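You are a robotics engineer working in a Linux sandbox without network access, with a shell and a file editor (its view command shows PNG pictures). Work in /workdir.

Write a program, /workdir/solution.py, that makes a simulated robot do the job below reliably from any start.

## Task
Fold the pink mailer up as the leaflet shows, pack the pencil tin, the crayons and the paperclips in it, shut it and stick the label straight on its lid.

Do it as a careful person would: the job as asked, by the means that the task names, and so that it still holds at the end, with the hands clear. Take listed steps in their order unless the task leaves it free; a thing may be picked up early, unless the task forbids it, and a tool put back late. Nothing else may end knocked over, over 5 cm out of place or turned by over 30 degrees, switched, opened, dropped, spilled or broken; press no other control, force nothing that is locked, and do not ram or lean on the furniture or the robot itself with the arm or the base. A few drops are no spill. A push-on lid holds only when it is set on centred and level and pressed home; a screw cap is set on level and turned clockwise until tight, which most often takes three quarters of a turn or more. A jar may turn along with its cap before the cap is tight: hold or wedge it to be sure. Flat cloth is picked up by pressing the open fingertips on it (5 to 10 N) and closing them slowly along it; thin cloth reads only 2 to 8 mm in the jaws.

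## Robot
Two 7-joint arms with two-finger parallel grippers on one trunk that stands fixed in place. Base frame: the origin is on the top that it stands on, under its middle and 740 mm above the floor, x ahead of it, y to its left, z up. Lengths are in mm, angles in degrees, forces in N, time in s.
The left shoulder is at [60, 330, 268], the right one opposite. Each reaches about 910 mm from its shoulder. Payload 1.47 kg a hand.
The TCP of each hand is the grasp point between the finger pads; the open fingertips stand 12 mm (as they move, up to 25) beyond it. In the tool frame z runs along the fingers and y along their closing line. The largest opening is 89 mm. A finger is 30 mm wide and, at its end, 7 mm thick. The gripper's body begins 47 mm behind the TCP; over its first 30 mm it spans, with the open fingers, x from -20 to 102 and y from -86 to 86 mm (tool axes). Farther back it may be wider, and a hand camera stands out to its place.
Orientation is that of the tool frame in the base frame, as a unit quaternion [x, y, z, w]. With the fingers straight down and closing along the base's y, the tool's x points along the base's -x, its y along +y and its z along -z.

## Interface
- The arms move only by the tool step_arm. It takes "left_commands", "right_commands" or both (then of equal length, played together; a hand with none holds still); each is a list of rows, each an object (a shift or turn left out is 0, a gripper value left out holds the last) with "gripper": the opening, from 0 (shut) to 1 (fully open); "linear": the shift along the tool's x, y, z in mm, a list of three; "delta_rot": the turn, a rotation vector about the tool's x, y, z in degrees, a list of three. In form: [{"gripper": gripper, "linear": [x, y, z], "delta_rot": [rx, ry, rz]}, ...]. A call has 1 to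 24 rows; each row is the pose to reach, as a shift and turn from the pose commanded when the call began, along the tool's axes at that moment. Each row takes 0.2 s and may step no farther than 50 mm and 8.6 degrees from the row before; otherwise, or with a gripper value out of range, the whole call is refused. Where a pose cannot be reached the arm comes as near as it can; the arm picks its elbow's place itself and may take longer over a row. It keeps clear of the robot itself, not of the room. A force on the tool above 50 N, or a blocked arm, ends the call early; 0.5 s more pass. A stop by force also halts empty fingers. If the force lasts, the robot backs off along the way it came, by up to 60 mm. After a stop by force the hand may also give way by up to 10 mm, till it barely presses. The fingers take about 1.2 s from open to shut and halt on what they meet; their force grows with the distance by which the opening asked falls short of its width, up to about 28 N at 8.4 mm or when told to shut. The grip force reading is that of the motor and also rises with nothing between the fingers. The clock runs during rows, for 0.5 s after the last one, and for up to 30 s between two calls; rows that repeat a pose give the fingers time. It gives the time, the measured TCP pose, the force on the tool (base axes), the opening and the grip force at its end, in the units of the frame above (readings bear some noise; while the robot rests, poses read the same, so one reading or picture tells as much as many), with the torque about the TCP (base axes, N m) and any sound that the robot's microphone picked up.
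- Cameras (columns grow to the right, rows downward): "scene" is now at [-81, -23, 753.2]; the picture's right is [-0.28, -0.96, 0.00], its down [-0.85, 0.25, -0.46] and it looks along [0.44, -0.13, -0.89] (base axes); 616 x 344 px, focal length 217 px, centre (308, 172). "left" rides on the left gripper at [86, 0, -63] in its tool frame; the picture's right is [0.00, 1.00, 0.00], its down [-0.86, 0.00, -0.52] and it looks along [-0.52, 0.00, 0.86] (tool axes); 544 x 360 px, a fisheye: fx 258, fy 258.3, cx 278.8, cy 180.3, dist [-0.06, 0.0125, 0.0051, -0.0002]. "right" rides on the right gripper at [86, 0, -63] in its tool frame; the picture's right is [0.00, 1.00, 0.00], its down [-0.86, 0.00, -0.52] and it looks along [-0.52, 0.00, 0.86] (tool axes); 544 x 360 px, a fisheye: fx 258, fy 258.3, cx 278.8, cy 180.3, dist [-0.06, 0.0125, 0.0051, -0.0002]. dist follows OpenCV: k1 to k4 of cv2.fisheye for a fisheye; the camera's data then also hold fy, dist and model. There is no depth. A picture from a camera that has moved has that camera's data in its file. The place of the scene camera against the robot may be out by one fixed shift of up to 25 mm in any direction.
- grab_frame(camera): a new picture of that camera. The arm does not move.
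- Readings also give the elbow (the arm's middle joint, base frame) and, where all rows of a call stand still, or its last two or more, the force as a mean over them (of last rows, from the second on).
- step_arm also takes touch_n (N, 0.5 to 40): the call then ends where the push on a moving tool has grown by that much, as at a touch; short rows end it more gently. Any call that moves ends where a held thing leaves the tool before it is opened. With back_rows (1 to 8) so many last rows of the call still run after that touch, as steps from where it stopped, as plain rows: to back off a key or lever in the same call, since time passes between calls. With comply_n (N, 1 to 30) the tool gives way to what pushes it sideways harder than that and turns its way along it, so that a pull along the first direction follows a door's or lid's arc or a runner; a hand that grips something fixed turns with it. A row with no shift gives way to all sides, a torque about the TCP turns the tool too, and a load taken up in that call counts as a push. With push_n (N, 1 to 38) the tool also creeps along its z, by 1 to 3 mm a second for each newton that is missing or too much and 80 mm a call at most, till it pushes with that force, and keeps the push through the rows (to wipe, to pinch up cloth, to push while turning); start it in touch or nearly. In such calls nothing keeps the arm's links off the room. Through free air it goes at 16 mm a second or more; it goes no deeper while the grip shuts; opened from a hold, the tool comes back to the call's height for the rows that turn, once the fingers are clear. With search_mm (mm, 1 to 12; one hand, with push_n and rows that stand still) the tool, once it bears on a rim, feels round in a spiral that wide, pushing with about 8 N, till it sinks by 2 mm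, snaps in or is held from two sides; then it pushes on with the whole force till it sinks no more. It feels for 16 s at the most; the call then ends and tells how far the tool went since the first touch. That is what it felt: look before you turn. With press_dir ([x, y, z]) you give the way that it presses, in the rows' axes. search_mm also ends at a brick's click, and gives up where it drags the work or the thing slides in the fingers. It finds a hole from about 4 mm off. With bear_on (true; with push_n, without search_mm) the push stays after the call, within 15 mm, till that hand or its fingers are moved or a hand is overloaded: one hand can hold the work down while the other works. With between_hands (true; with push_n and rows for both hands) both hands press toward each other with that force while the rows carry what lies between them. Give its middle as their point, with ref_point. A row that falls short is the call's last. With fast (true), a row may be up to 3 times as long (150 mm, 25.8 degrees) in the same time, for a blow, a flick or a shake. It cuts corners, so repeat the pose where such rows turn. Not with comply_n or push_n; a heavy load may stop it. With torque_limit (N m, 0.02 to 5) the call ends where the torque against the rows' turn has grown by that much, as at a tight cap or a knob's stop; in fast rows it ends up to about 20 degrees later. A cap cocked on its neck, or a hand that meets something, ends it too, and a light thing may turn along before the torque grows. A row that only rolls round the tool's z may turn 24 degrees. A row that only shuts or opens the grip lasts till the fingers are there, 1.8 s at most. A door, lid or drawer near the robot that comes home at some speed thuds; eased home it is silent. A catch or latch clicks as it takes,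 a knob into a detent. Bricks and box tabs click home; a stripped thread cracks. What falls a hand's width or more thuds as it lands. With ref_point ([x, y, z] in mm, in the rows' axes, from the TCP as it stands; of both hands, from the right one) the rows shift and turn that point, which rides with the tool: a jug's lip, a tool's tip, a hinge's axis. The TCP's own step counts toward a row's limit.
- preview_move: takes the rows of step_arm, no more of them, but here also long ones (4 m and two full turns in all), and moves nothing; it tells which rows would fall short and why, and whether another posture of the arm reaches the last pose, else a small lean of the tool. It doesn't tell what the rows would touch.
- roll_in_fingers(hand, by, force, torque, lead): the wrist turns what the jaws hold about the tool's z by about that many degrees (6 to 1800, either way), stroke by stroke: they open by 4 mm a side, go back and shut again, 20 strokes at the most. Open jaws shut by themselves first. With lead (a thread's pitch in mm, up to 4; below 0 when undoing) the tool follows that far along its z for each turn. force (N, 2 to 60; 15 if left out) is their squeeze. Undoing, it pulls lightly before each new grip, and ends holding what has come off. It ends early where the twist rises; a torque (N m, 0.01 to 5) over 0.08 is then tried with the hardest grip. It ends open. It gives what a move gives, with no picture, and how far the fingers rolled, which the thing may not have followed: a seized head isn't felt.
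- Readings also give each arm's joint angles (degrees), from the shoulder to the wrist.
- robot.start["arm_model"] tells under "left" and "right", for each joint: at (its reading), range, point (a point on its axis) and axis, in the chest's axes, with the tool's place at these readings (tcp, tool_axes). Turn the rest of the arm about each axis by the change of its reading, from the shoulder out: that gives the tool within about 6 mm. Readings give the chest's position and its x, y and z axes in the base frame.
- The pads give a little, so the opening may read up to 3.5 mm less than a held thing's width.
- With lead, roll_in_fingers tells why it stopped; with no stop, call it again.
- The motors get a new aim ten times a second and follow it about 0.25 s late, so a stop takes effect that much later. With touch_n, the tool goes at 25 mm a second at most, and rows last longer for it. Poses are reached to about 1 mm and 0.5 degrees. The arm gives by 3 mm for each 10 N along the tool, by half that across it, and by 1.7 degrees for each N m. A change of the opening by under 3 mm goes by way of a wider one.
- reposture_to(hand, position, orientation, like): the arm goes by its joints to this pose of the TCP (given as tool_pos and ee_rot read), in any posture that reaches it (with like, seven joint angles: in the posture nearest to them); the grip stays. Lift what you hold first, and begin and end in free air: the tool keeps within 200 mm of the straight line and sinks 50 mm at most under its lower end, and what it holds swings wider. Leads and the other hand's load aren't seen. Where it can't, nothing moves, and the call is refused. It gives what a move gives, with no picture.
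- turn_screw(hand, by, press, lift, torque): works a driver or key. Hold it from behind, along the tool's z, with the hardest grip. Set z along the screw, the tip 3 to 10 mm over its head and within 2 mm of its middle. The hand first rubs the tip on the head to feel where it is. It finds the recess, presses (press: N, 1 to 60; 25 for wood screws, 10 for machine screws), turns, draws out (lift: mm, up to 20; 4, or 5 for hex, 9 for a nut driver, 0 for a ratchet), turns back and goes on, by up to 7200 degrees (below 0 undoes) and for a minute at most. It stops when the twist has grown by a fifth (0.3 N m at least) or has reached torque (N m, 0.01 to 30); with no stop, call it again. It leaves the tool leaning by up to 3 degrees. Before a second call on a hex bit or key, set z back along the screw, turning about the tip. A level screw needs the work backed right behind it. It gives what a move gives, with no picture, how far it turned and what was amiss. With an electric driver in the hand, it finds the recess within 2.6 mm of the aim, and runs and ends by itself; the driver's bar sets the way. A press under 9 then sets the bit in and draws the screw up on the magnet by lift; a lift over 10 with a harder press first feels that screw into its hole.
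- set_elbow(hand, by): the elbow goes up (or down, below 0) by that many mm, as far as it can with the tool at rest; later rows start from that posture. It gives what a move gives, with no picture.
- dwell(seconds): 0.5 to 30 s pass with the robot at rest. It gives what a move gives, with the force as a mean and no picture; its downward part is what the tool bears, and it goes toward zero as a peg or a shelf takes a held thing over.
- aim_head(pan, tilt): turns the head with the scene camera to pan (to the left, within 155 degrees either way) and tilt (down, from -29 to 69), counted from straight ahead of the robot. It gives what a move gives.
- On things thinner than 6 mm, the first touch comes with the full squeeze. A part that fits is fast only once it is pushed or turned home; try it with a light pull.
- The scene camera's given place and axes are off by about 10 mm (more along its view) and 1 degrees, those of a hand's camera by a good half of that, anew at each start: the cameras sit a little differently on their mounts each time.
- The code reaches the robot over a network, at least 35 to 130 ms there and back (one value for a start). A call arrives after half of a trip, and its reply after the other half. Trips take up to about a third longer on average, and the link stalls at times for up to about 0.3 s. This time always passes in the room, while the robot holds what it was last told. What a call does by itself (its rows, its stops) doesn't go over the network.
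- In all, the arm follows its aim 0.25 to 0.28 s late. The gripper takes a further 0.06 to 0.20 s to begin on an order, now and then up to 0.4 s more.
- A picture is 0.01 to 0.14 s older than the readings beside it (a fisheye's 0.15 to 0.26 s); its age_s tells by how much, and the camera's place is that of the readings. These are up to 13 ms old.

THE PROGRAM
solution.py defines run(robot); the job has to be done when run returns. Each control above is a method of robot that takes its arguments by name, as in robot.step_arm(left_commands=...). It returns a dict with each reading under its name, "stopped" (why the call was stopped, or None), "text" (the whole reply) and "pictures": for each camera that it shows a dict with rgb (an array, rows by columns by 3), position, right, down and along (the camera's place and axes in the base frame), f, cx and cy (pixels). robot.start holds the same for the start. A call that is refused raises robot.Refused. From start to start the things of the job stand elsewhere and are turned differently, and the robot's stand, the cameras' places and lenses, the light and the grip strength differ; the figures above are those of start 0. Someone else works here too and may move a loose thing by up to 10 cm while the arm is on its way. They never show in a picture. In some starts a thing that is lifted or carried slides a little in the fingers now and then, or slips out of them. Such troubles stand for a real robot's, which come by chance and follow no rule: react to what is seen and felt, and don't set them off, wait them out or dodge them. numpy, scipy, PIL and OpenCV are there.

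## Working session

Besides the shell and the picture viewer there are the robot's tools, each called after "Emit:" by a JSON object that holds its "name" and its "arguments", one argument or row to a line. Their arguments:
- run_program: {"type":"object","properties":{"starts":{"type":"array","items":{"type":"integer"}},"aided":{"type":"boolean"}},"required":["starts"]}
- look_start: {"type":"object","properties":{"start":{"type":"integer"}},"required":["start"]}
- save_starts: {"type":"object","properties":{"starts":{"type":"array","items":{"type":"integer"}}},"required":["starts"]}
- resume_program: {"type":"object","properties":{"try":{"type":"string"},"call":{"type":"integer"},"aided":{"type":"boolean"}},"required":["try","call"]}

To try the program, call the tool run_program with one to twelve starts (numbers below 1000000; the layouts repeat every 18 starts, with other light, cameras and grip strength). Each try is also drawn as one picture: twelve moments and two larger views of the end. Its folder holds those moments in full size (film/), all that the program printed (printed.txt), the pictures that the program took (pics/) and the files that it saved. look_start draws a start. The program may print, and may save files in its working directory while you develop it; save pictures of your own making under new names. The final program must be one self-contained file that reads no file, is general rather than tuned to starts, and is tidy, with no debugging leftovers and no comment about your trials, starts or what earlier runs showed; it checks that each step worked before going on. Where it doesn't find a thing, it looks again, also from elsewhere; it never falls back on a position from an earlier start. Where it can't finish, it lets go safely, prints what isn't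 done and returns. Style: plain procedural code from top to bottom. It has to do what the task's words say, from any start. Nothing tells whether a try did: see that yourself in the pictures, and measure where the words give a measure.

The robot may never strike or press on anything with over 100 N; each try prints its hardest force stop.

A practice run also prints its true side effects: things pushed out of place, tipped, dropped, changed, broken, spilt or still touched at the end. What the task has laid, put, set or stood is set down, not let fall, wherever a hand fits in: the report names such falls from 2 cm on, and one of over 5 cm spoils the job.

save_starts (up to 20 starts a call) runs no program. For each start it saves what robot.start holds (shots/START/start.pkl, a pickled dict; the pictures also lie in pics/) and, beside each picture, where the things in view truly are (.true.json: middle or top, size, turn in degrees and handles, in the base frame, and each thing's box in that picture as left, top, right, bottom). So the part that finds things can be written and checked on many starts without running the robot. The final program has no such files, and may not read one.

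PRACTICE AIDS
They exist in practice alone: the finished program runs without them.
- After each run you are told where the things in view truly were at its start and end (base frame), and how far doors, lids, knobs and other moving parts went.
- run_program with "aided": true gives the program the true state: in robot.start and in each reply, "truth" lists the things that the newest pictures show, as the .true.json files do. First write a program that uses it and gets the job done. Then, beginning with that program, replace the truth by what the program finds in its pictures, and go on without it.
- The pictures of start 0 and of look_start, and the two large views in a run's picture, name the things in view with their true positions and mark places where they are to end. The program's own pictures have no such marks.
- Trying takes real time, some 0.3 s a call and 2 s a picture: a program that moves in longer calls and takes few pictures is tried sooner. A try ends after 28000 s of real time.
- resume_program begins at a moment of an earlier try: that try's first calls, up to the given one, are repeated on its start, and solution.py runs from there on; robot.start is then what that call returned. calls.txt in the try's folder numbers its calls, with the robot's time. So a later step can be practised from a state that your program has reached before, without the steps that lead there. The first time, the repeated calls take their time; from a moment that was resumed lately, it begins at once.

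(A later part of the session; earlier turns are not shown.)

Emit:
{"name": "run_program", "arguments": {
  "starts": [78,83,89,81,85,74,76,77,80,86],
  "aided": true
}}

```text
start 78: the program ran to its end; ended at 934 s after 507 calls; force stops 0; side effects: none; picture: runs/065_start78/film.png
truly, at the start (base frame, mm): pink mailer middle [263.0, 188.0, 2.0], turned 101.0 degrees; pencil tin middle [33.0, -186.0, 8.0], turned 92.0 degrees; pink mailer inside top [259.0, 188.0, 3.0], turned 101.0 degrees; crayons middle [182.0, -149.0, 9.0], turned 87.0 degrees; paperclips middle [282.0, -192.0, 8.0], turned 26.0 degrees; label middle [106.0, 563.0, 75.0], turned 121.0 degrees; pink mailer left front ear middle [387.0, 77.0, 2.0], turned to -0.0 degrees (shut 90.0, open 0.0); pink mailer right front ear middle [335.0, 339.0, 2.0], turned to -0.0 degrees (shut 90.0, open 0.0); pink mailer left inner wall middle [307.0, -34.0, 2.0], turned to 0.0 degrees (shut 90.0, open 0.0); pink mailer left wall top middle [300.0, 5.0, 2.0], turned to 0.0 degrees (shut 90.0, open 0.0); pink mailer left outer wall middle [292.0, 45.0, 2.0], turned to -0.0 degrees (shut 90.0, open 0.0); pink mailer right inner wall middle [218.0, 411.0, 2.0], turned to 0.0 degrees (shut 90.0, open 0.0); pink mailer right wall top middle [226.0, 372.0, 2.0], turned to 0.0 degrees (shut 90.0, open 0.0); pink mailer right outer wall middle [234.0, 331.0, 2.0], turned to -0.0 degrees (shut 90.0, open 0.0); pink mailer front wall middle [362.0, 208.0, 2.0], turned to 0.0 degrees (shut 90.0, open 0.0); pink mailer left back ear middle [191.0, 37.0, 2.0], turned to 0.0 degrees (shut 90.0, open 0.0)
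truly, at the end (base frame, mm): label middle [359.0, 60.0, 76.0], turned 94.0 degrees; pink mailer right wall top middle [352.0, 155.0, 77.0], turned to 83.3 degrees (shut 90.0, open 0.0); pink mailer right outer wall middle [352.0, 158.0, 39.0], turned to 89.7 degrees (shut 90.0, open 0.0); pink mailer right inner wall middle [352.0, 151.0, 40.0], turned to 96.1 degrees (shut 90.0, open 0.0); pink mailer right lid wing middle [352.0, 142.0, 46.0], turned to 98.4 degrees (shut 90.0, open 0.0); pink mailer left wall top middle [367.0, -55.0, 77.0], turned to 82.0 degrees (shut 90.0, open 0.0); pink mailer lid middle [359.0, 50.0, 74.0], turned to 91.1 degrees (shut 90.0, open 0.0); pink mailer left outer wall middle [368.0, -58.0, 39.0], turned to 89.7 degrees (shut 90.0, open 0.0); pink mailer front wall middle [424.0, 54.0, 39.0], turned to 89.2 degrees (shut 90.0, open 0.0); pink mailer tuck flap middle [421.0, 54.0, 38.0], turned to 88.6 degrees (shut 90.0, open 0.0); pink mailer left inner wall middle [367.0, -51.0, 41.0], turned to 97.4 degrees (shut 90.0, open 0.0)
truly, parts that move: pink mailer left front ear turns from 90 (shut) to 0 (open) degrees: -0 at the start, -5.2 to 148.8 on the way, 89.6 at the end; pink mailer right front ear turns from 90 (shut) to 0 (open) degrees: -0 at the start, -5.2 to 149.6 on the way, 89.6 at the end; pink mailer left inner wall turns from 90 (shut) to 0 (open) degrees: 0 at the start, 0 to 109.5 on the way, 97.4 at the end; pink mailer left wall top turns from 90 (shut) to 0 (open) degrees: 0 at the start, 0 to 82 on the way, 82 at the end; pink mailer left outer wall turns from 90 (shut) to 0 (open) degrees: -0 at the start, -0.1 to 90.4 on the way, 89.7 at the end; pink mailer right inner wall turns from 90 (shut) to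 0 (open) degrees: 0 at the start, 0 to 108.2 on the way, 96.1 at the end; pink mailer right wall top turns from 90 (shut) to 0 (open) degrees: 0 at the start, 0 to 99.3 on the way, 83.3 at the end; pink mailer right outer wall turns from 90 (shut) to 0 (open) degrees: -0 at the start, -0.1 to 92.5 on the way, 89.7 at the end
The mailer is folded, packed, shut and labelled.

start 83: the program ran to its end; ended at 998 s after 550 calls; force stops 1, the hardest at 50 N; side effects: none; picture: runs/065_start83/film.png
truly, at the start (base frame, mm): pink mailer middle [267.0, 105.0, 2.0], turned 61.0 degrees; pencil tin middle [42.0, -183.0, 8.0], turned -131.0 degrees; pink mailer inside top [264.0, 107.0, 3.0], turned 61.0 degrees; crayons middle [154.0, -229.0, 9.0], turned 85.0 degrees; paperclips middle [270.0, -219.0, 8.0], turned 124.0 degrees; label middle [138.0, 472.0, 75.0], turned 54.0 degrees; pink mailer left front ear middle [291.0, -61.0, 2.0], turned to -0.0 degrees (shut 90.0, open 0.0); pink mailer right front ear middle [420.0, 174.0, 2.0], turned to -0.0 degrees (shut 90.0, open 0.0); pink mailer right outer wall middle [338.0, 233.0, 2.0], turned to -0.0 degrees (shut 90.0, open 0.0); pink mailer right wall top middle [357.0, 269.0, 2.0], turned to 0.0 degrees (shut 90.0, open 0.0); pink mailer right inner wall middle [377.0, 304.0, 2.0], turned to 0.0 degrees (shut 90.0, open 0.0); pink mailer front wall middle [356.0, 56.0, 2.0], turned to 0.0 degrees (shut 90.0, open 0.0); pink mailer right back ear middle [244.0, 270.0, 2.0], turned to 0.0 degrees (shut 90.0, open 0.0); pink mailer left outer wall middle [197.0, -23.0, 2.0], turned to -0.0 degrees (shut 90.0, open 0.0); pink mailer left wall top middle [177.0, -59.0, 2.0], turned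 to 0.0 degrees (shut 90.0, open 0.0); pink mailer left inner wall middle [158.0, -94.0, 2.0], turned to 0.0 degrees (shut 90.0, open 0.0)
truly, at the end (base frame, mm): label middle [353.0, 64.0, 76.0], turned 93.0 degrees; pink mailer right wall top middle [349.0, 156.0, 77.0], turned to 88.8 degrees (shut 90.0, open 0.0); pink mailer right outer wall middle [348.0, 159.0, 39.0], turned to 89.6 degrees (shut 90.0, open 0.0); pink mailer right inner wall middle [349.0, 152.0, 40.0], turned to 90.7 degrees (shut 90.0, open 0.0); pink mailer right lid wing middle [348.0, 143.0, 46.0], turned to 99.2 degrees (shut 90.0, open 0.0); pink mailer left wall top middle [363.0, -54.0, 77.0], turned to 82.5 degrees (shut 90.0, open 0.0); pink mailer lid middle [356.0, 51.0, 74.0], turned to 91.1 degrees (shut 90.0, open 0.0); pink mailer left outer wall middle [363.0, -57.0, 39.0], turned to 89.7 degrees (shut 90.0, open 0.0); pink mailer front wall middle [420.0, 55.0, 39.0], turned to 89.2 degrees (shut 90.0, open 0.0); pink mailer tuck flap middle [417.0, 55.0, 38.0], turned to 88.6 degrees (shut 90.0, open 0.0); pink mailer left inner wall middle [363.0, -50.0, 40.0], turned to 96.9 degrees (shut 90.0, open 0.0); label feeder middle [111.0, 491.0, 38.0], turned 54.0 degrees
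truly, parts that move: pink mailer left front ear turns from 90 (shut) to 0 (open) degrees: -0 at the start, -5.5 to 148.8 on the way, 89.6 at the end; pink mailer right front ear turns from 90 (shut) to 0 (open) degrees: -0 at the start, -5.5 to 149.2 on the way, 89.6 at the end; pink mailer right outer wall turns from 90 (shut) to 0 (open) degrees: -0 at the start, -0.3 to 95.8 on the way, 89.6 at the end; pink mailer right wall top turns from 90 (shut) to 0 (open) degrees: 0 at the start, 0 to 98.6 on the way, 88.8 at the end; pink mailer right inner wall turns from 90 (shut) to 0 (open) degrees: 0 at the start, 0 to 109.5 on the way, 90.7 at the end; pink mailer front wall turns from 90 (shut) to 0 (open) degrees: 0 at the start, 0 to 138.5 on the way, 89.2 at the end; pink mailer right back ear turns from 90 (shut) to 0 (open) degrees: 0 at the start, -72.7 to 158.1 on the way, 89.6 at the end; pink mailer left outer wall turns from 90 (shut) to 0 (open) degrees: -0 at the start, -0.1 to 90.3 on the way, 89.7 at the end
The mailer is folded, packed, shut and labelled.

start 89: the program ran to its end; ended at 880 s after 487 calls; force stops 0; side effects: none; picture: runs/065_start89/film.png
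truly, at the start (base frame, mm): pink mailer middle [282.0, 176.0, 2.0], turned 97.0 degrees; pencil tin middle [300.0, -136.0, 8.0], turned -1.0 degrees; pink mailer inside top [278.0, 175.0, 3.0], turned 97.0 degrees; crayons middle [2.0, -213.0, 9.0], turned 77.0 degrees; paperclips middle [222.0, -237.0, 8.0], turned -174.0 degrees; label middle [163.0, 598.0, 75.0], turned 79.0 degrees; pink mailer right front ear middle [366.0, 321.0, 2.0], turned to -0.0 degrees (shut 90.0, open 0.0); pink mailer left front ear middle [397.0, 55.0, 2.0], turned to -0.0 degrees (shut 90.0, open 0.0); pink mailer right inner wall middle [255.0, 401.0, 2.0], turned to 0.0 degrees (shut 90.0, open 0.0); pink mailer right wall top middle [260.0, 361.0, 2.0], turned to 0.0 degrees (shut 90.0, open 0.0); pink mailer right outer wall middle [265.0, 321.0, 2.0], turned to -0.0 degrees (shut 90.0, open 0.0); pink mailer left wall top middle [304.0, -10.0, 2.0], turned to 0.0 degrees (shut 90.0, open 0.0); pink mailer left outer wall middle [299.0, 31.0, 2.0], turned to -0.0 degrees (shut 90.0, open 0.0); pink mailer left inner wall middle [309.0, -50.0, 2.0], turned to 0.0 degrees (shut 90.0, open 0.0); pink mailer front wall middle [383.0, 188.0, 2.0], turned to 0.0 degrees (shut 90.0, open 0.0); pink mailer right back ear middle [167.0, 297.0, 2.0], turned to 0.0 degrees (shut 90.0, open 0.0)
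truly, at the end (base frame, mm): label middle [356.0, 61.0, 76.0], turned 93.0 degrees; pink mailer right wall top middle [351.0, 155.0, 77.0], turned to 87.1 degrees (shut 90.0, open 0.0); pink mailer right outer wall middle [351.0, 158.0, 39.0], turned to 89.6 degrees (shut 90.0, open 0.0); pink mailer right inner wall middle [351.0, 151.0, 40.0], turned to 92.3 degrees (shut 90.0, open 0.0); pink mailer right lid wing middle [351.0, 142.0, 46.0], turned to 98.7 degrees (shut 90.0, open 0.0); pink mailer left wall top middle [365.0, -55.0, 77.0], turned to 82.5 degrees (shut 90.0, open 0.0); pink mailer lid middle [358.0, 50.0, 74.0], turned to 91.1 degrees (shut 90.0, open 0.0); pink mailer left outer wall middle [365.0, -59.0, 39.0], turned to 89.7 degrees (shut 90.0, open 0.0); pink mailer front wall middle [422.0, 54.0, 39.0], turned to 89.2 degrees (shut 90.0, open 0.0); pink mailer tuck flap middle [419.0, 54.0, 38.0], turned to 88.6 degrees (shut 90.0, open 0.0); pink mailer left inner wall middle [365.0, -51.0, 40.0], turned to 96.9 degrees (shut 90.0, open 0.0)
truly, parts that move: pink mailer right front ear turns from 90 (shut) to 0 (open) degrees: -0 at the start, -6 to 150.5 on the way, 89.6 at the end; pink mailer left front ear turns from 90 (shut) to 0 (open) degrees: -0 at the start, -6 to 148.2 on the way, 89.6 at the end; pink mailer right inner wall turns from 90 (shut) to 0 (open) degrees: 0 at the start, 0 to 109.4 on the way, 92.3 at the end; pink mailer right wall top turns from 90 (shut) to 0 (open) degrees: 0 at the start, 0 to 99 on the way, 87.1 at the end; pink mailer right outer wall turns from 90 (shut) to 0 (open) degrees: -0 at the start, -0.2 to 92.9 on the way, 89.6 at the end; pink mailer left wall top turns from 90 (shut) to 0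 (open) degrees: 0 at the start, 0 to 82.5 on the way, 82.5 at the end; pink mailer left outer wall turns from 90 (shut) to 0 (open) degrees: -0 at the start, -0.1 to 90.3 on the way, 89.7 at the end; pink mailer left inner wall turns from 90 (shut) to 0 (open) degrees: 0 at the start, 0 to 108.8 on the way, 96.9 at the end
The mailer is folded, packed, shut and labelled.

start 81: the program ran to its end; ended at 922 s after 524 calls; force stops 0; side effects: none; picture: runs/065_start81/film.png
truly, at the start (base frame, mm): pink mailer middle [282.0, 83.0, 2.0], turned 78.0 degrees; pencil tin middle [202.0, -346.0, 8.0], turned 119.0 degrees; pink mailer inside top [278.0, 84.0, 3.0], turned 78.0 degrees; crayons middle [340.0, -223.0, 9.0], turned -81.0 degrees; paperclips middle [69.0, -139.0, 8.0], turned -79.0 degrees; label middle [287.0, 498.0, 75.0], turned 128.0 degrees; pink mailer right front ear middle [408.0, 193.0, 2.0], turned to -0.0 degrees (shut 90.0, open 0.0); pink mailer front wall middle [380.0, 62.0, 2.0], turned to 0.0 degrees (shut 90.0, open 0.0); pink mailer right outer wall middle [312.0, 226.0, 2.0], turned to -0.0 degrees (shut 90.0, open 0.0); pink mailer right wall top middle [321.0, 266.0, 2.0], turned to 0.0 degrees (shut 90.0, open 0.0); pink mailer right inner wall middle [330.0, 305.0, 2.0], turned to 0.0 degrees (shut 90.0, open 0.0); pink mailer left front ear middle [351.0, -69.0, 2.0], turned to -0.0 degrees (shut 90.0, open 0.0); pink mailer right back ear middle [212.0, 235.0, 2.0], turned to 0.0 degrees (shut 90.0, open 0.0); pink mailer left inner wall middle [233.0, -139.0, 2.0], turned to 0.0 degrees (shut 90.0, open 0.0); pink mailer left wall top middle [242.0, -99.0, 2.0], turned to 0.0 degrees (shut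 90.0, open 0.0); pink mailer back wall middle [182.0, 105.0, 2.0], turned to -0.0 degrees (shut 90.0, open 0.0)
truly, at the end (base frame, mm): label middle [355.0, 58.0, 76.0], turned 94.0 degrees; pink mailer right wall top middle [349.0, 154.0, 77.0], turned to 81.9 degrees (shut 90.0, open 0.0); label feeder middle [261.0, 477.0, 38.0], turned 128.0 degrees; pink mailer right outer wall middle [349.0, 158.0, 39.0], turned to 89.7 degrees (shut 90.0, open 0.0); pink mailer right inner wall middle [350.0, 151.0, 41.0], turned to 97.5 degrees (shut 90.0, open 0.0); pink mailer right lid wing middle [349.0, 143.0, 46.0], turned to 96.6 degrees (shut 90.0, open 0.0); pink mailer left wall top middle [365.0, -56.0, 77.0], turned to 82.1 degrees (shut 90.0, open 0.0); pink mailer lid middle [357.0, 49.0, 74.0], turned to 91.1 degrees (shut 90.0, open 0.0); pink mailer left outer wall middle [365.0, -59.0, 39.0], turned to 89.7 degrees (shut 90.0, open 0.0); pink mailer front wall middle [421.0, 54.0, 39.0], turned to 89.2 degrees (shut 90.0, open 0.0); pink mailer tuck flap middle [418.0, 54.0, 38.0], turned to 88.6 degrees (shut 90.0, open 0.0); pink mailer left inner wall middle [364.0, -52.0, 40.0], turned to 97.3 degrees (shut 90.0, open 0.0)
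truly, parts that move: pink mailer right front ear turns from 90 (shut) to 0 (open) degrees: -0 at the start, -5.9 to 148.2 on the way, 89.6 at the end; pink mailer front wall turns from 90 (shut) to 0 (open) degrees: 0 at the start, 0 to 138.7 on the way, 89.2 at the end; pink mailer right outer wall turns from 90 (shut) to 0 (open) degrees: -0 at the start, -0.1 to 92.5 on the way, 89.7 at the end; pink mailer right wall top turns from 90 (shut) to 0 (open) degrees: 0 at the start, 0 to 99.4 on the way, 81.9 at the end; pink mailer right inner wall turns from 90 (shut) to 0 (open) degrees: 0 at the start, 0 to 107.3 on the way, 97.5 at the end; pink mailer left front ear turns from 90 (shut) to 0 (open) degrees: -0 at the start, -5.9 to 147.7 on the way, 89.6 at the end; pink mailer right back ear turns from 90 (shut) to 0 (open) degrees: 0 at the start, -73.9 to 154.7 on the way, 89.6 at the end; pink mailer left inner wall turns from 90 (shut) to 0 (open) degrees: 0 at the start, 0 to 109 on the way, 97.3 at the end
The mailer is folded, packed, shut and labelled.

start 85: the program ran to its end; ended at 963 s after 529 calls; force stops 0; side effects: none; picture: runs/065_start85/film.png
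truly, at the start (base frame, mm): pink mailer middle [278.0, 188.0, 2.0], turned 75.0 degrees; pencil tin middle [94.0, -230.0, 8.0], turned 175.0 degrees; pink mailer inside top [274.0, 189.0, 3.0], turned 75.0 degrees; crayons middle [279.0, -212.0, 9.0], turned 172.0 degrees; paperclips middle [333.0, -125.0, 8.0], turned -100.0 degrees; label middle [48.0, 537.0, 75.0], turned 59.0 degrees; pink mailer left front ear middle [341.0, 33.0, 2.0], turned to -0.0 degrees (shut 90.0, open 0.0); pink mailer right outer wall middle [315.0, 329.0, 2.0], turned to -0.0 degrees (shut 90.0, open 0.0); pink mailer right wall top middle [326.0, 368.0, 2.0], turned to 0.0 degrees (shut 90.0, open 0.0); pink mailer right front ear middle [409.0, 292.0, 2.0], turned to -0.0 degrees (shut 90.0, open 0.0); pink mailer right inner wall middle [336.0, 407.0, 2.0], turned to 0.0 degrees (shut 90.0, open 0.0); pink mailer front wall middle [376.0, 162.0, 2.0], turned to 0.0 degrees (shut 90.0, open 0.0); pink mailer right back ear middle [215.0, 343.0, 2.0], turned to 0.0 degrees (shut 90.0, open 0.0); pink mailer left outer wall middle [241.0, 47.0, 2.0], turned to -0.0 degrees (shut 90.0, open 0.0); pink mailer left wall top middle [231.0, 7.0, 2.0], turned to 0.0 degrees (shut 90.0, open 0.0); pink mailer left inner wall middle [220.0, -32.0, 2.0], turned to 0.0 degrees (shut 90.0, open 0.0)
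truly, at the end (base frame, mm): label middle [356.0, 64.0, 76.0], turned 94.0 degrees; pink mailer right wall top middle [349.0, 154.0, 77.0], turned to 89.0 degrees (shut 90.0, open 0.0); pink mailer right outer wall middle [349.0, 157.0, 39.0], turned to 89.6 degrees (shut 90.0, open 0.0); pink mailer right inner wall middle [349.0, 150.0, 40.0], turned to 90.5 degrees (shut 90.0, open 0.0); pink mailer right lid wing middle [349.0, 141.0, 46.0], turned to 99.4 degrees (shut 90.0, open 0.0); pink mailer left wall top middle [364.0, -56.0, 77.0], turned to 81.9 degrees (shut 90.0, open 0.0); pink mailer lid middle [356.0, 49.0, 74.0], turned to 91.1 degrees (shut 90.0, open 0.0); pink mailer left outer wall middle [364.0, -59.0, 39.0], turned to 89.7 degrees (shut 90.0, open 0.0); pink mailer front wall middle [421.0, 53.0, 39.0], turned to 89.2 degrees (shut 90.0, open 0.0); pink mailer tuck flap middle [418.0, 53.0, 38.0], turned to 88.6 degrees (shut 90.0, open 0.0); pink mailer left inner wall middle [363.0, -52.0, 41.0], turned to 97.5 degrees (shut 90.0, open 0.0)
truly, parts that move: pink mailer left front ear turns from 90 (shut) to 0 (open) degrees: -0 at the start, -5.8 to 147 on the way, 89.6 at the end; pink mailer right outer wall turns from 90 (shut) to 0 (open) degrees: -0 at the start, -0.1 to 95.8 on the way, 89.6 at the end; pink mailer right wall top turns from 90 (shut) to 0 (open) degrees: 0 at the start, 0 to 98.7 on the way, 89 at the end; pink mailer right front ear turns from 90 (shut) to 0 (open) degrees: -0 at the start, -5.8 to 148.6 on the way, 89.6 at the end; pink mailer right inner wall turns from 90 (shut) to 0 (open) degrees: 0 at the start, 0 to 110.1 on the way, 90.5 at the end; pink mailer front wall turns from 90 (shut) to 0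 (open) degrees: 0 at the start, 0 to 138.7 on the way, 89.2 at the end; pink mailer right back ear turns from 90 (shut) to 0 (open) degrees: 0 at the start, -72.3 to 155.9 on the way, 89.6 at the end; pink mailer left outer wall turns from 90 (shut) to 0 (open) degrees: -0 at the start, -0.1 to 90.3 on the way, 89.7 at the end
The mailer is folded, packed, shut and labelled.

start 74: the program ran to its end; ended at 906 s after 488 calls; force stops 0; side effects: none; picture: runs/065_start74/film.png
truly, at the start (base frame, mm): pink mailer middle [222.0, -81.0, 2.0], turned 50.0 degrees; pencil tin middle [71.0, -530.0, 8.0], turned 173.0 degrees; pink mailer inside top [219.0, -78.0, 3.0], turned 50.0 degrees; crayons middle [251.0, -451.0, 9.0], turned -173.0 degrees; paperclips middle [204.0, -609.0, 8.0], turned 130.0 degrees; label middle [300.0, 310.0, 75.0], turned 116.0 degrees; pink mailer right front ear middle [384.0, -42.0, 2.0], turned to -0.0 degrees (shut 90.0, open 0.0); pink mailer right inner wall middle [366.0, 94.0, 2.0], turned to 0.0 degrees (shut 90.0, open 0.0); pink mailer right wall top middle [341.0, 63.0, 2.0], turned to 0.0 degrees (shut 90.0, open 0.0); pink mailer right outer wall middle [315.0, 32.0, 2.0], turned to -0.0 degrees (shut 90.0, open 0.0); pink mailer front wall middle [300.0, -145.0, 2.0], turned to 0.0 degrees (shut 90.0, open 0.0); pink mailer right back ear middle [230.0, 86.0, 2.0], turned to 0.0 degrees (shut 90.0, open 0.0); pink mailer back wall middle [143.0, -16.0, 2.0], turned to -0.0 degrees (shut 90.0, open 0.0); label feeder middle [271.0, 296.0, 38.0], turned 116.0 degrees; pink mailer left front ear middle [213.0, -248.0, 2.0], turned to -0.0 degrees (shut 90.0, open 0.0); pink mailer right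 lid wing middle [146.0, 144.0, 2.0], turned to 0.0 degrees (shut 90.0, open 0.0)
truly, at the end (base frame, mm): label middle [359.0, -36.0, 76.0], turned 85.0 degrees; label feeder middle [271.0, 296.0, 38.0], turned 116.0 degrees; pink mailer left wall top middle [350.0, -154.0, 77.0], turned to 86.6 degrees (shut 90.0, open 0.0); pink mailer left outer wall middle [349.0, -158.0, 39.0], turned to 89.6 degrees (shut 90.0, open 0.0); pink mailer left inner wall middle [350.0, -150.0, 40.0], turned to 92.8 degrees (shut 90.0, open 0.0); pink mailer left lid wing middle [350.0, -141.0, 46.0], turned to 100.4 degrees (shut 90.0, open 0.0); pink mailer right wall top middle [368.0, 55.0, 77.0], turned to 88.1 degrees (shut 90.0, open 0.0); pink mailer lid middle [359.0, -49.0, 74.0], turned to 91.1 degrees (shut 90.0, open 0.0); pink mailer right outer wall middle [369.0, 59.0, 39.0], turned to 89.6 degrees (shut 90.0, open 0.0); pink mailer front wall middle [423.0, -55.0, 39.0], turned to 89.2 degrees (shut 90.0, open 0.0); pink mailer tuck flap middle [420.0, -55.0, 38.0], turned to 88.6 degrees (shut 90.0, open 0.0); pink mailer right inner wall middle [368.0, 51.0, 40.0], turned to 91.3 degrees (shut 90.0, open 0.0)
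truly, parts that move: pink mailer right front ear turns from 90 (shut) to 0 (open) degrees: -0 at the start, -5.8 to 149 on the way, 89.6 at the end; pink mailer right inner wall turns from 90 (shut) to 0 (open) degrees: 0 at the start, 0 to 108.8 on the way, 91.3 at the end; pink mailer right wall top turns from 90 (shut) to 0 (open) degrees: 0 at the start, 0 to 88.3 on the way, 88.1 at the end; pink mailer right outer wall turns from 90 (shut) to 0 (open) degrees: -0 at the start, -0.2 to 90.3 on the way, 89.6 at the end; pink mailer front wall turns from 90 (shut) to 0 (open) degrees: 0 at the start, 0 to 138.6 on the way, 89.2 at the end; pink mailer right back ear turns from 90 (shut) to 0 (open) degrees: 0 at the start, -72.1 to 154.4 on the way, 89.6 at the end; pink mailer back wall turns from 90 (shut) to 0 (open) degrees: -0 at the start, -0 to 160.3 on the way, 91 at the end; pink mailer left front ear turns from 90 (shut) to 0 (open) degrees: -0 at the start, -5.8 to 149.7 on the way, 89.6 at the end
The mailer is folded, packed, shut and labelled.

start 76: the program ran to its end; ended at 360 s after 232 calls; force stops 0; side effects: none; picture: runs/065_start76/film.png
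truly, at the start (base frame, mm): pink mailer middle [289.0, 190.0, 2.0], turned 61.0 degrees; pencil tin middle [89.0, -86.0, 8.0], turned 82.0 degrees; pink mailer inside top [285.0, 192.0, 3.0], turned 61.0 degrees; crayons middle [286.0, -124.0, 9.0], turned 153.0 degrees; paperclips middle [244.0, -292.0, 8.0], turned -160.0 degrees; label middle [146.0, 538.0, 75.0], turned 68.0 degrees; pink mailer left front ear middle [312.0, 24.0, 2.0], turned to -0.0 degrees (shut 90.0, open 0.0); pink mailer right outer wall middle [358.0, 318.0, 2.0], turned to -0.0 degrees (shut 90.0, open 0.0); pink mailer right wall top middle [378.0, 354.0, 2.0], turned to 0.0 degrees (shut 90.0, open 0.0); pink mailer right front ear middle [441.0, 260.0, 2.0], turned to -0.0 degrees (shut 90.0, open 0.0); pink mailer front wall middle [377.0, 141.0, 2.0], turned to 0.0 degrees (shut 90.0, open 0.0); pink mailer right inner wall middle [397.0, 389.0, 2.0], turned to 0.0 degrees (shut 90.0, open 0.0); pink mailer right back ear middle [265.0, 355.0, 2.0], turned to 0.0 degrees (shut 90.0, open 0.0); pink mailer left outer wall middle [219.0, 62.0, 2.0], turned to -0.0 degrees (shut 90.0, open 0.0); pink mailer left wall top middle [199.0, 26.0, 2.0], turned to 0.0 degrees (shut 90.0, open 0.0); pink mailer left inner wall middle [180.0, -9.0, 2.0], turned to 0.0 degrees (shut 90.0, open 0.0)
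truly, at the end (base frame, mm): pink mailer middle [289.0, 190.0, 2.0], turned 61.0 degrees; pencil tin middle [202.0, -188.0, 8.0], turned 81.0 degrees; pink mailer inside top [285.0, 192.0, 3.0], turned 61.0 degrees; crayons middle [344.0, -292.0, 9.0], turned 152.0 degrees; paperclips middle [244.0, -292.0, 8.0], turned -160.0 degrees; label middle [146.0, 538.0, 75.0], turned 68.0 degrees
truly, parts that move: pink mailer left front ear turns from 90 (shut) to 0 (open) degrees: -0 at the start, -0 to -0 on the way, -0 at the end; pink mailer right outer wall turns from 90 (shut) to 0 (open) degrees: -0 at the start, -0 to -0 on the way, -0 at the end; pink mailer right wall top turns from 90 (shut) to 0 (open) degrees: 0 at the start, 0 to 0 on the way, -0 at the end; pink mailer right front ear turns from 90 (shut) to 0 (open) degrees: -0 at the start, -0 to -0 on the way, -0 at the end; pink mailer front wall turns from 90 (shut) to 0 (open) degrees: 0 at the start, 0 to 0.1 on the way, 0.1 at the end; pink mailer right inner wall turns from 90 (shut) to 0 (open) degrees: 0 at the start, 0 to 0 on the way, -0 at the end; pink mailer right back ear turns from 90 (shut) to 0 (open) degrees: 0 at the start, 0 to 0 on the way, -0 at the end; pink mailer left outer wall turns from 90 (shut) to 0 (open) degrees: -0 at the start, -0 to -0 on the way, 0 at the end
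Stopped: no room could be made for folding. Not done: folding the mailer, packing it, shutting it, sticking the label on.

start 77: the program ran to its end; ended at 925 s after 510 calls; force stops 0; side effects: none; picture: runs/065_start77/film.png
truly, at the start (base frame, mm): pink mailer middle [254.0, -134.0, 2.0], turned 70.0 degrees; pencil tin middle [139.0, -574.0, 8.0], turned 62.0 degrees; pink mailer inside top [251.0, -133.0, 3.0], turned 70.0 degrees; crayons middle [322.0, -484.0, 9.0], turned 84.0 degrees; paperclips middle [324.0, -381.0, 8.0], turned 1.0 degrees; label middle [282.0, 275.0, 75.0], turned 103.0 degrees; pink mailer right front ear middle [394.0, -42.0, 2.0], turned to -0.0 degrees (shut 90.0, open 0.0); pink mailer front wall middle [349.0, -168.0, 2.0], turned to 0.0 degrees (shut 90.0, open 0.0); pink mailer right outer wall middle [304.0, 3.0, 2.0], turned to -0.0 degrees (shut 90.0, open 0.0); pink mailer right wall top middle [318.0, 42.0, 2.0], turned to 0.0 degrees (shut 90.0, open 0.0); pink mailer right inner wall middle [332.0, 80.0, 2.0], turned to 0.0 degrees (shut 90.0, open 0.0); pink mailer right back ear middle [206.0, 26.0, 2.0], turned to 0.0 degrees (shut 90.0, open 0.0); pink mailer left front ear middle [303.0, -294.0, 2.0], turned to -0.0 degrees (shut 90.0, open 0.0); pink mailer back wall middle [159.0, -99.0, 2.0], turned to -0.0 degrees (shut 90.0, open 0.0); pink mailer left inner wall middle [177.0, -347.0, 2.0], turned to 0.0 degrees (shut 90.0, open 0.0); pink mailer left wall top middle [191.0, -310.0, 2.0], turned to 0.0 degrees (shut 90.0, open 0.0)
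truly, at the end (base frame, mm): label middle [357.0, -36.0, 76.0], turned 86.0 degrees; pink mailer left wall top middle [349.0, -154.0, 77.0], turned to 89.8 degrees (shut 90.0, open 0.0); label feeder middle [250.0, 268.0, 38.0], turned 103.0 degrees; pink mailer left outer wall middle [349.0, -158.0, 39.0], turned to 89.6 degrees (shut 90.0, open 0.0); pink mailer left inner wall middle [350.0, -151.0, 40.0], turned to 89.6 degrees (shut 90.0, open 0.0); pink mailer left lid wing middle [349.0, -141.0, 46.0], turned to 100.3 degrees (shut 90.0, open 0.0); pink mailer right wall top middle [365.0, 55.0, 77.0], turned to 82.3 degrees (shut 90.0, open 0.0); pink mailer lid middle [357.0, -49.0, 74.0], turned to 91.1 degrees (shut 90.0, open 0.0); pink mailer right outer wall middle [365.0, 59.0, 39.0], turned to 89.7 degrees (shut 90.0, open 0.0); pink mailer front wall middle [421.0, -54.0, 39.0], turned to 89.2 degrees (shut 90.0, open 0.0); pink mailer tuck flap middle [418.0, -54.0, 38.0], turned to 88.6 degrees (shut 90.0, open 0.0); pink mailer right inner wall middle [364.0, 52.0, 40.0], turned to 97.1 degrees (shut 90.0, open 0.0)
truly, parts that move: pink mailer right front ear turns from 90 (shut) to 0 (open) degrees: -0 at the start, -5.3 to 146.1 on the way, 89.6 at the end; pink mailer front wall turns from 90 (shut) to 0 (open) degrees: 0 at the start, 0 to 138.4 on the way, 89.2 at the end; pink mailer right outer wall turns from 90 (shut) to 0 (open) degrees: -0 at the start, -0.1 to 90.4 on the way, 89.7 at the end; pink mailer right wall top turns from 90 (shut) to 0 (open) degrees: 0 at the start, 0 to 82.3 on the way, 82.3 at the end; pink mailer right inner wall turns from 90 (shut) to 0 (open) degrees: 0 at the start, 0 to 108.7 on the way, 97.1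 at the end; pink mailer right back ear turns from 90 (shut) to 0 (open) degrees: 0 at the start, -73.5 to 160.1 on the way, 89.6 at the end; pink mailer left front ear turns from 90 (shut) to 0 (open) degrees: -0 at the start, -5.3 to 149 on the way, 89.6 at the end; pink mailer back wall turns from 90 (shut) to 0 (open) degrees: -0 at the start, -0 to 160.8 on the way, 91 at the end
The mailer is folded, packed, shut and labelled.

start 80: the program ran to its end; ended at 939 s after 503 calls; force stops 0; side effects: none; picture: runs/065_start80/film.png
truly, at the start (base frame, mm): pink mailer middle [240.0, -167.0, 2.0], turned 98.0 degrees; pencil tin middle [-11.0, -448.0, 8.0], turned 106.0 degrees; pink mailer inside top [236.0, -167.0, 3.0], turned 98.0 degrees; crayons middle [152.0, -464.0, 9.0], turned 21.0 degrees; paperclips middle [228.0, -592.0, 8.0], turned -58.0 degrees; label middle [-1.0, 157.0, 75.0], turned 86.0 degrees; pink mailer right front ear middle [322.0, -21.0, 2.0], turned to -0.0 degrees (shut 90.0, open 0.0); pink mailer front wall middle [341.0, -153.0, 2.0], turned to 0.0 degrees (shut 90.0, open 0.0); pink mailer right outer wall middle [221.0, -22.0, 2.0], turned to -0.0 degrees (shut 90.0, open 0.0); pink mailer right wall top middle [215.0, 18.0, 2.0], turned to 0.0 degrees (shut 90.0, open 0.0); pink mailer right inner wall middle [210.0, 58.0, 2.0], turned to 0.0 degrees (shut 90.0, open 0.0); pink mailer left front ear middle [358.0, -286.0, 2.0], turned to -0.0 degrees (shut 90.0, open 0.0); pink mailer right back ear middle [123.0, -47.0, 2.0], turned to 0.0 degrees (shut 90.0, open 0.0); pink mailer left outer wall middle [260.0, -311.0, 2.0], turned to -0.0 degrees (shut 90.0, open 0.0); pink mailer back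 wall middle [140.0, -180.0, 2.0], turned to -0.0 degrees (shut 90.0, open 0.0)
truly, at the end (base frame, mm): label middle [311.0, -37.0, 76.0], turned 85.0 degrees; pink mailer left wall top middle [301.0, -153.0, 77.0], turned to 86.9 degrees (shut 90.0, open 0.0); pink mailer left outer wall middle [301.0, -157.0, 39.0], turned to 89.6 degrees (shut 90.0, open 0.0); pink mailer left inner wall middle [301.0, -150.0, 40.0], turned to 92.5 degrees (shut 90.0, open 0.0); pink mailer left lid wing middle [301.0, -141.0, 46.0], turned to 99.5 degrees (shut 90.0, open 0.0); pink mailer right wall top middle [318.0, 56.0, 77.0], turned to 82.8 degrees (shut 90.0, open 0.0); pink mailer lid middle [309.0, -49.0, 74.0], turned to 91.1 degrees (shut 90.0, open 0.0); pink mailer front wall middle [374.0, -54.0, 39.0], turned to 89.2 degrees (shut 90.0, open 0.0); pink mailer right outer wall middle [318.0, 60.0, 39.0], turned to 89.7 degrees (shut 90.0, open 0.0); pink mailer right inner wall middle [317.0, 53.0, 40.0], turned to 96.6 degrees (shut 90.0, open 0.0)
truly, parts that move: pink mailer right front ear turns from 90 (shut) to 0 (open) degrees: -0 at the start, -5.4 to 145.5 on the way, 89.6 at the end; pink mailer front wall turns from 90 (shut) to 0 (open) degrees: 0 at the start, 0 to 138.4 on the way, 89.2 at the end; pink mailer right outer wall turns from 90 (shut) to 0 (open) degrees: -0 at the start, -0.2 to 90.2 on the way, 89.7 at the end; pink mailer right wall top turns from 90 (shut) to 0 (open) degrees: 0 at the start, 0 to 82.8 on the way, 82.8 at the end; pink mailer right inner wall turns from 90 (shut) to 0 (open) degrees: 0 at the start, 0 to 107.5 on the way, 96.6 at the end; pink mailer left front ear turns from 90 (shut) to 0 (open) degrees: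 -0 at the start, -5.4 to 151.2 on the way, 89.6 at the end; pink mailer right back ear turns from 90 (shut) to 0 (open) degrees: 0 at the start, -74.5 to 161.2 on the way, 89.6 at the end; pink mailer left outer wall turns from 90 (shut) to 0 (open) degrees: -0 at the start, -0.2 to 90.4 on the way, 89.6 at the end
The mailer is folded, packed, shut and labelled.

start 86: the program ran to its end; ended at 896 s after 483 calls; force stops 0; side effects: none; picture: runs/065_start86/film.png
truly, at the start (base frame, mm): pink mailer middle [277.0, -150.0, 2.0], turned 108.0 degrees; pencil tin middle [93.0, -507.0, 8.0], turned 59.0 degrees; pink mailer inside top [273.0, -151.0, 3.0], turned 108.0 degrees; crayons middle [209.0, -488.0, 9.0], turned -61.0 degrees; paperclips middle [311.0, -505.0, 8.0], turned 16.0 degrees; label middle [94.0, 139.0, 75.0], turned 76.0 degrees; pink mailer front wall middle [373.0, -118.0, 2.0], turned to 0.0 degrees (shut 90.0, open 0.0); pink mailer right front ear middle [330.0, 8.0, 2.0], turned to -0.0 degrees (shut 90.0, open 0.0); pink mailer right outer wall middle [231.0, -11.0, 2.0], turned to -0.0 degrees (shut 90.0, open 0.0); pink mailer left front ear middle [414.0, -246.0, 2.0], turned to -0.0 degrees (shut 90.0, open 0.0); pink mailer right wall top middle [218.0, 28.0, 2.0], turned to 0.0 degrees (shut 90.0, open 0.0); pink mailer right inner wall middle [206.0, 66.0, 2.0], turned to 0.0 degrees (shut 90.0, open 0.0); pink mailer left outer wall middle [322.0, -289.0, 2.0], turned to -0.0 degrees (shut 90.0, open 0.0); pink mailer back wall middle [180.0, -182.0, 2.0], turned to -0.0 degrees (shut 90.0, open 0.0); pink mailer right back ear middle [140.0, -54.0, 2.0], turned to 0.0 degrees (shut 90.0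, open 0.0); pink mailer left wall top middle [335.0, -328.0, 2.0], turned to 0.0 degrees (shut 90.0, open 0.0)
truly, at the end (base frame, mm): label middle [359.0, -37.0, 76.0], turned 86.0 degrees; pink mailer left wall top middle [350.0, -155.0, 77.0], turned to 86.5 degrees (shut 90.0, open 0.0); pink mailer left outer wall middle [350.0, -158.0, 39.0], turned to 89.7 degrees (shut 90.0, open 0.0); pink mailer left inner wall middle [351.0, -151.0, 40.0], turned to 92.9 degrees (shut 90.0, open 0.0); pink mailer left lid wing middle [350.0, -142.0, 46.0], turned to 100.2 degrees (shut 90.0, open 0.0); pink mailer right wall top middle [366.0, 55.0, 77.0], turned to 87.6 degrees (shut 90.0, open 0.0); pink mailer lid middle [358.0, -50.0, 74.0], turned to 91.1 degrees (shut 90.0, open 0.0); pink mailer right outer wall middle [366.0, 58.0, 39.0], turned to 89.6 degrees (shut 90.0, open 0.0); pink mailer front wall middle [423.0, -55.0, 39.0], turned to 89.2 degrees (shut 90.0, open 0.0); pink mailer tuck flap middle [419.0, -55.0, 38.0], turned to 88.6 degrees (shut 90.0, open 0.0); pink mailer right inner wall middle [366.0, 51.0, 40.0], turned to 91.9 degrees (shut 90.0, open 0.0)
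truly, parts that move: pink mailer front wall turns from 90 (shut) to 0 (open) degrees: 0 at the start, 0 to 138.4 on the way, 89.2 at the end; pink mailer right front ear turns from 90 (shut) to 0 (open) degrees: -0 at the start, -5.4 to 148.6 on the way, 89.6 at the end; pink mailer right outer wall turns from 90 (shut) to 0 (open) degrees: -0 at the start, -0.2 to 90.3 on the way, 89.6 at the end; pink mailer left front ear turns from 90 (shut) to 0 (open) degrees: -0 at the start, -5.4 to 150.4 on the way, 89.6 at the end; pink mailer right wall top turns from 90 (shut) to 0 (open) degrees: 0 at the start, 0 to 87.8 on the way, 87.6 at the end; pink mailer right inner wall turns from 90 (shut) to 0 (open) degrees: 0 at the start, 0 to 108.8 on the way, 91.9 at the end; pink mailer left outer wall turns from 90 (shut) to 0 (open) degrees: -0 at the start, -0.1 to 90.4 on the way, 89.7 at the end; pink mailer back wall turns from 90 (shut) to 0 (open) degrees: -0 at the start, -0 to 160.7 on the way, 91 at the end
The mailer is folded, packed, shut and labelled.
```

```bash
cd /workdir; cp solution.py dev/sol_065.py; cat runs/065_start76/out.txt | cut -c1-220; echo; grep -n -B3 -A3 STOP runs/065_start83/out.txt | cut -c1-220
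```

```text
#9 14s spot maile ok q0.62 d(-4,-0,-0.1)  
#29 47s spot maile ok q0.62 d(0,-1,0.0)  
#29 47s spot crayo ok q0.97 e(-1,1,-1) d(0,-1,0.0)  
#29 47s spot paper ok q0.64 e(-2,-0,-4) d(0,-1,0.0)  
#29 47s spot penci ok q0.81 e(-1,-0,-1) d(0,-1,0.0)  
#29 47s spot label NO q0.25 d(0,-1,0.0)  
#35 63s spot label ok q0.66 e(-1,2,-0) d(0,-1,-0.3)  
#35 63s choose_workplace 1 376,70,100 gap-8 d(0,-1,-0.3)  
#35 63s plan_grasp crayo right lean12 66 ASIDE350,-295 d(0,-1,-0.3)  
#42 80s spot crayo ok q0.89 e(1,-2,-0) d(0,-1,0.1)  
#53 98s spot crayo ok q0.92 e(0,-1,-0) d(0,-1,0.1)  
#59 102s spot maile ok q0.62 d(0,-1,0.0)  
#59 102s plan_grasp penci left lean14 66 ASIDE214,-185 d(0,-1,0.0)  
#65 113s spot penci ok q0.91 e(-2,0,-1) d(0,-1,-0.0)  
#76 130s spot penci ok q0.94 e(-2,2,-0) d(0,-1,-0.1)  
#82 137s spot maile ok q0.62 d(0,-1,0.0)  
#82 137s plan_grasp penci left lean12 66 ASIDE211,-103 d(0,-1,0.0)  
#89 150s spot penci ok q0.93 e(-2,2,-0) d(0,-1,-0.0)  
#100 166s spot penci ok q0.86 e(-1,2,-0) d(0,-1,-0.0)  
#107 176s spot maile ok q0.62 d(0,-1,0.0)  
#107 176s plan_grasp penci left lean12 66 ASIDE209,-182 d(0,-1,0.0)  
#113 185s spot penci ok q0.88 e(-2,3,-1) d(0,-1,-0.0)  
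#124 201s spot penci ok q0.94 e(-1,1,0) d(0,-1,-0.1)  
#130 208s spot maile ok q0.62 d(0,-1,0.0)  
#130 208s plan_grasp penci left lean12 66 ASIDE248,-113 d(0,-1,0.0)  
#137 221s spot penci ok q0.88 e(-1,2,0) d(0,-1,0.0)  
#148 237s spot penci ok q0.92 e(-2,-0,0) d(0,-1,0.0)  
#155 246s spot maile ok q0.63 d(0,-1,0.0)  
#155 246s plan_grasp penci left lean12 66 ASIDE206,-185 d(0,-1,0.0)  
#161 256s spot penci ok q0.89 e(-2,0,0) d(0,-1,-0.0)  
#172 272s spot penci ok q0.88 e(-1,2,-1) d(0,-1,-0.1)  
#178 279s spot maile ok q0.62 d(0,-1,0.0)  
#178 279s plan_grasp penci left lean12 66 ASIDE266,-133 d(0,-1,0.0)  
#185 292s spot penci ok q0.90 e(-1,2,-1) d(0,-1,-0.0)  
#196 308s spot penci ok q0.85 e(-1,3,-0) d(0,-1,-0.0)  
#203 317s spot maile ok q0.62 d(0,-1,0.0)  
#203 317s plan_grasp penci left lean12 66 ASIDE203,-184 d(0,-1,0.0)  
#209 329s spot penci ok q0.88 e(-1,1,-0) d(0,-1,-0.0)  
#220 345s spot penci ok q0.88 e(-1,2,-0) d(0,-1,-0.1)  
#226 352s spot maile ok q0.63 d(0,-1,0.0)  
Stopped: no room could be made for folding. Not done: folding the mailer, packing it, shutting it, sticking the label on.
end 360 real 351 cpu 49

6-#29 48s spot label ok q0.76 e(-0,-0,0) d(1,-0,0.1)  
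7-#29 48s choose_workplace 1 380,160,90 gap27 d(1,-0,0.1)  
8-#37 69s spot maile ok q0.97 d(1,-1,0.2)  R[-2.7,-1.4,30.6]
9:  #45 STOP stopped in row 5 (right hand): the force on the tool passed its limit at 50 N (the readings are from after the stop); the commande
10-#45 79s feel_edge left bite6 z1.0 d(1,1,0.5)  L[1.1,-11.5,-1.1] R[-9.7,-4.6,46.4]
11-#47 85s prise left NO d(1,7,0.4)  R[-0.2,0.8,2.7]
12-#59 100s spot maile ok q0.97 d(1,-0,0.1)  
--
73-#428 795s take_front_wall -1 d(-0,-1,0.1) T65 
74-#432 811s overbend left d(-2,-0,0.4) L-6 +w170 L[0.4,-1.0,0.2] R[-0.3,1.5,0.1]
75-#438 820s see_mailer 1 q0.88 <+w96> d(0,-0,-0.5) L-1 +w100 
76:  #458 STOP stopped in row 3 (right hand): the held thing left the tool; the commanded pose is now the measured one
77-#460 856s lower_lid -1 d(1,-0,-0.5) L74 T113 L[0.5,0.9,11.6] R[0.3,2.2,5.3]
78-#468 867s press_lid_home -1 d(1,0,-0.6) L91 T89 
79-#479 881s see_mailer -1 q0.95 <l84> d(1,0,0.3)  
```

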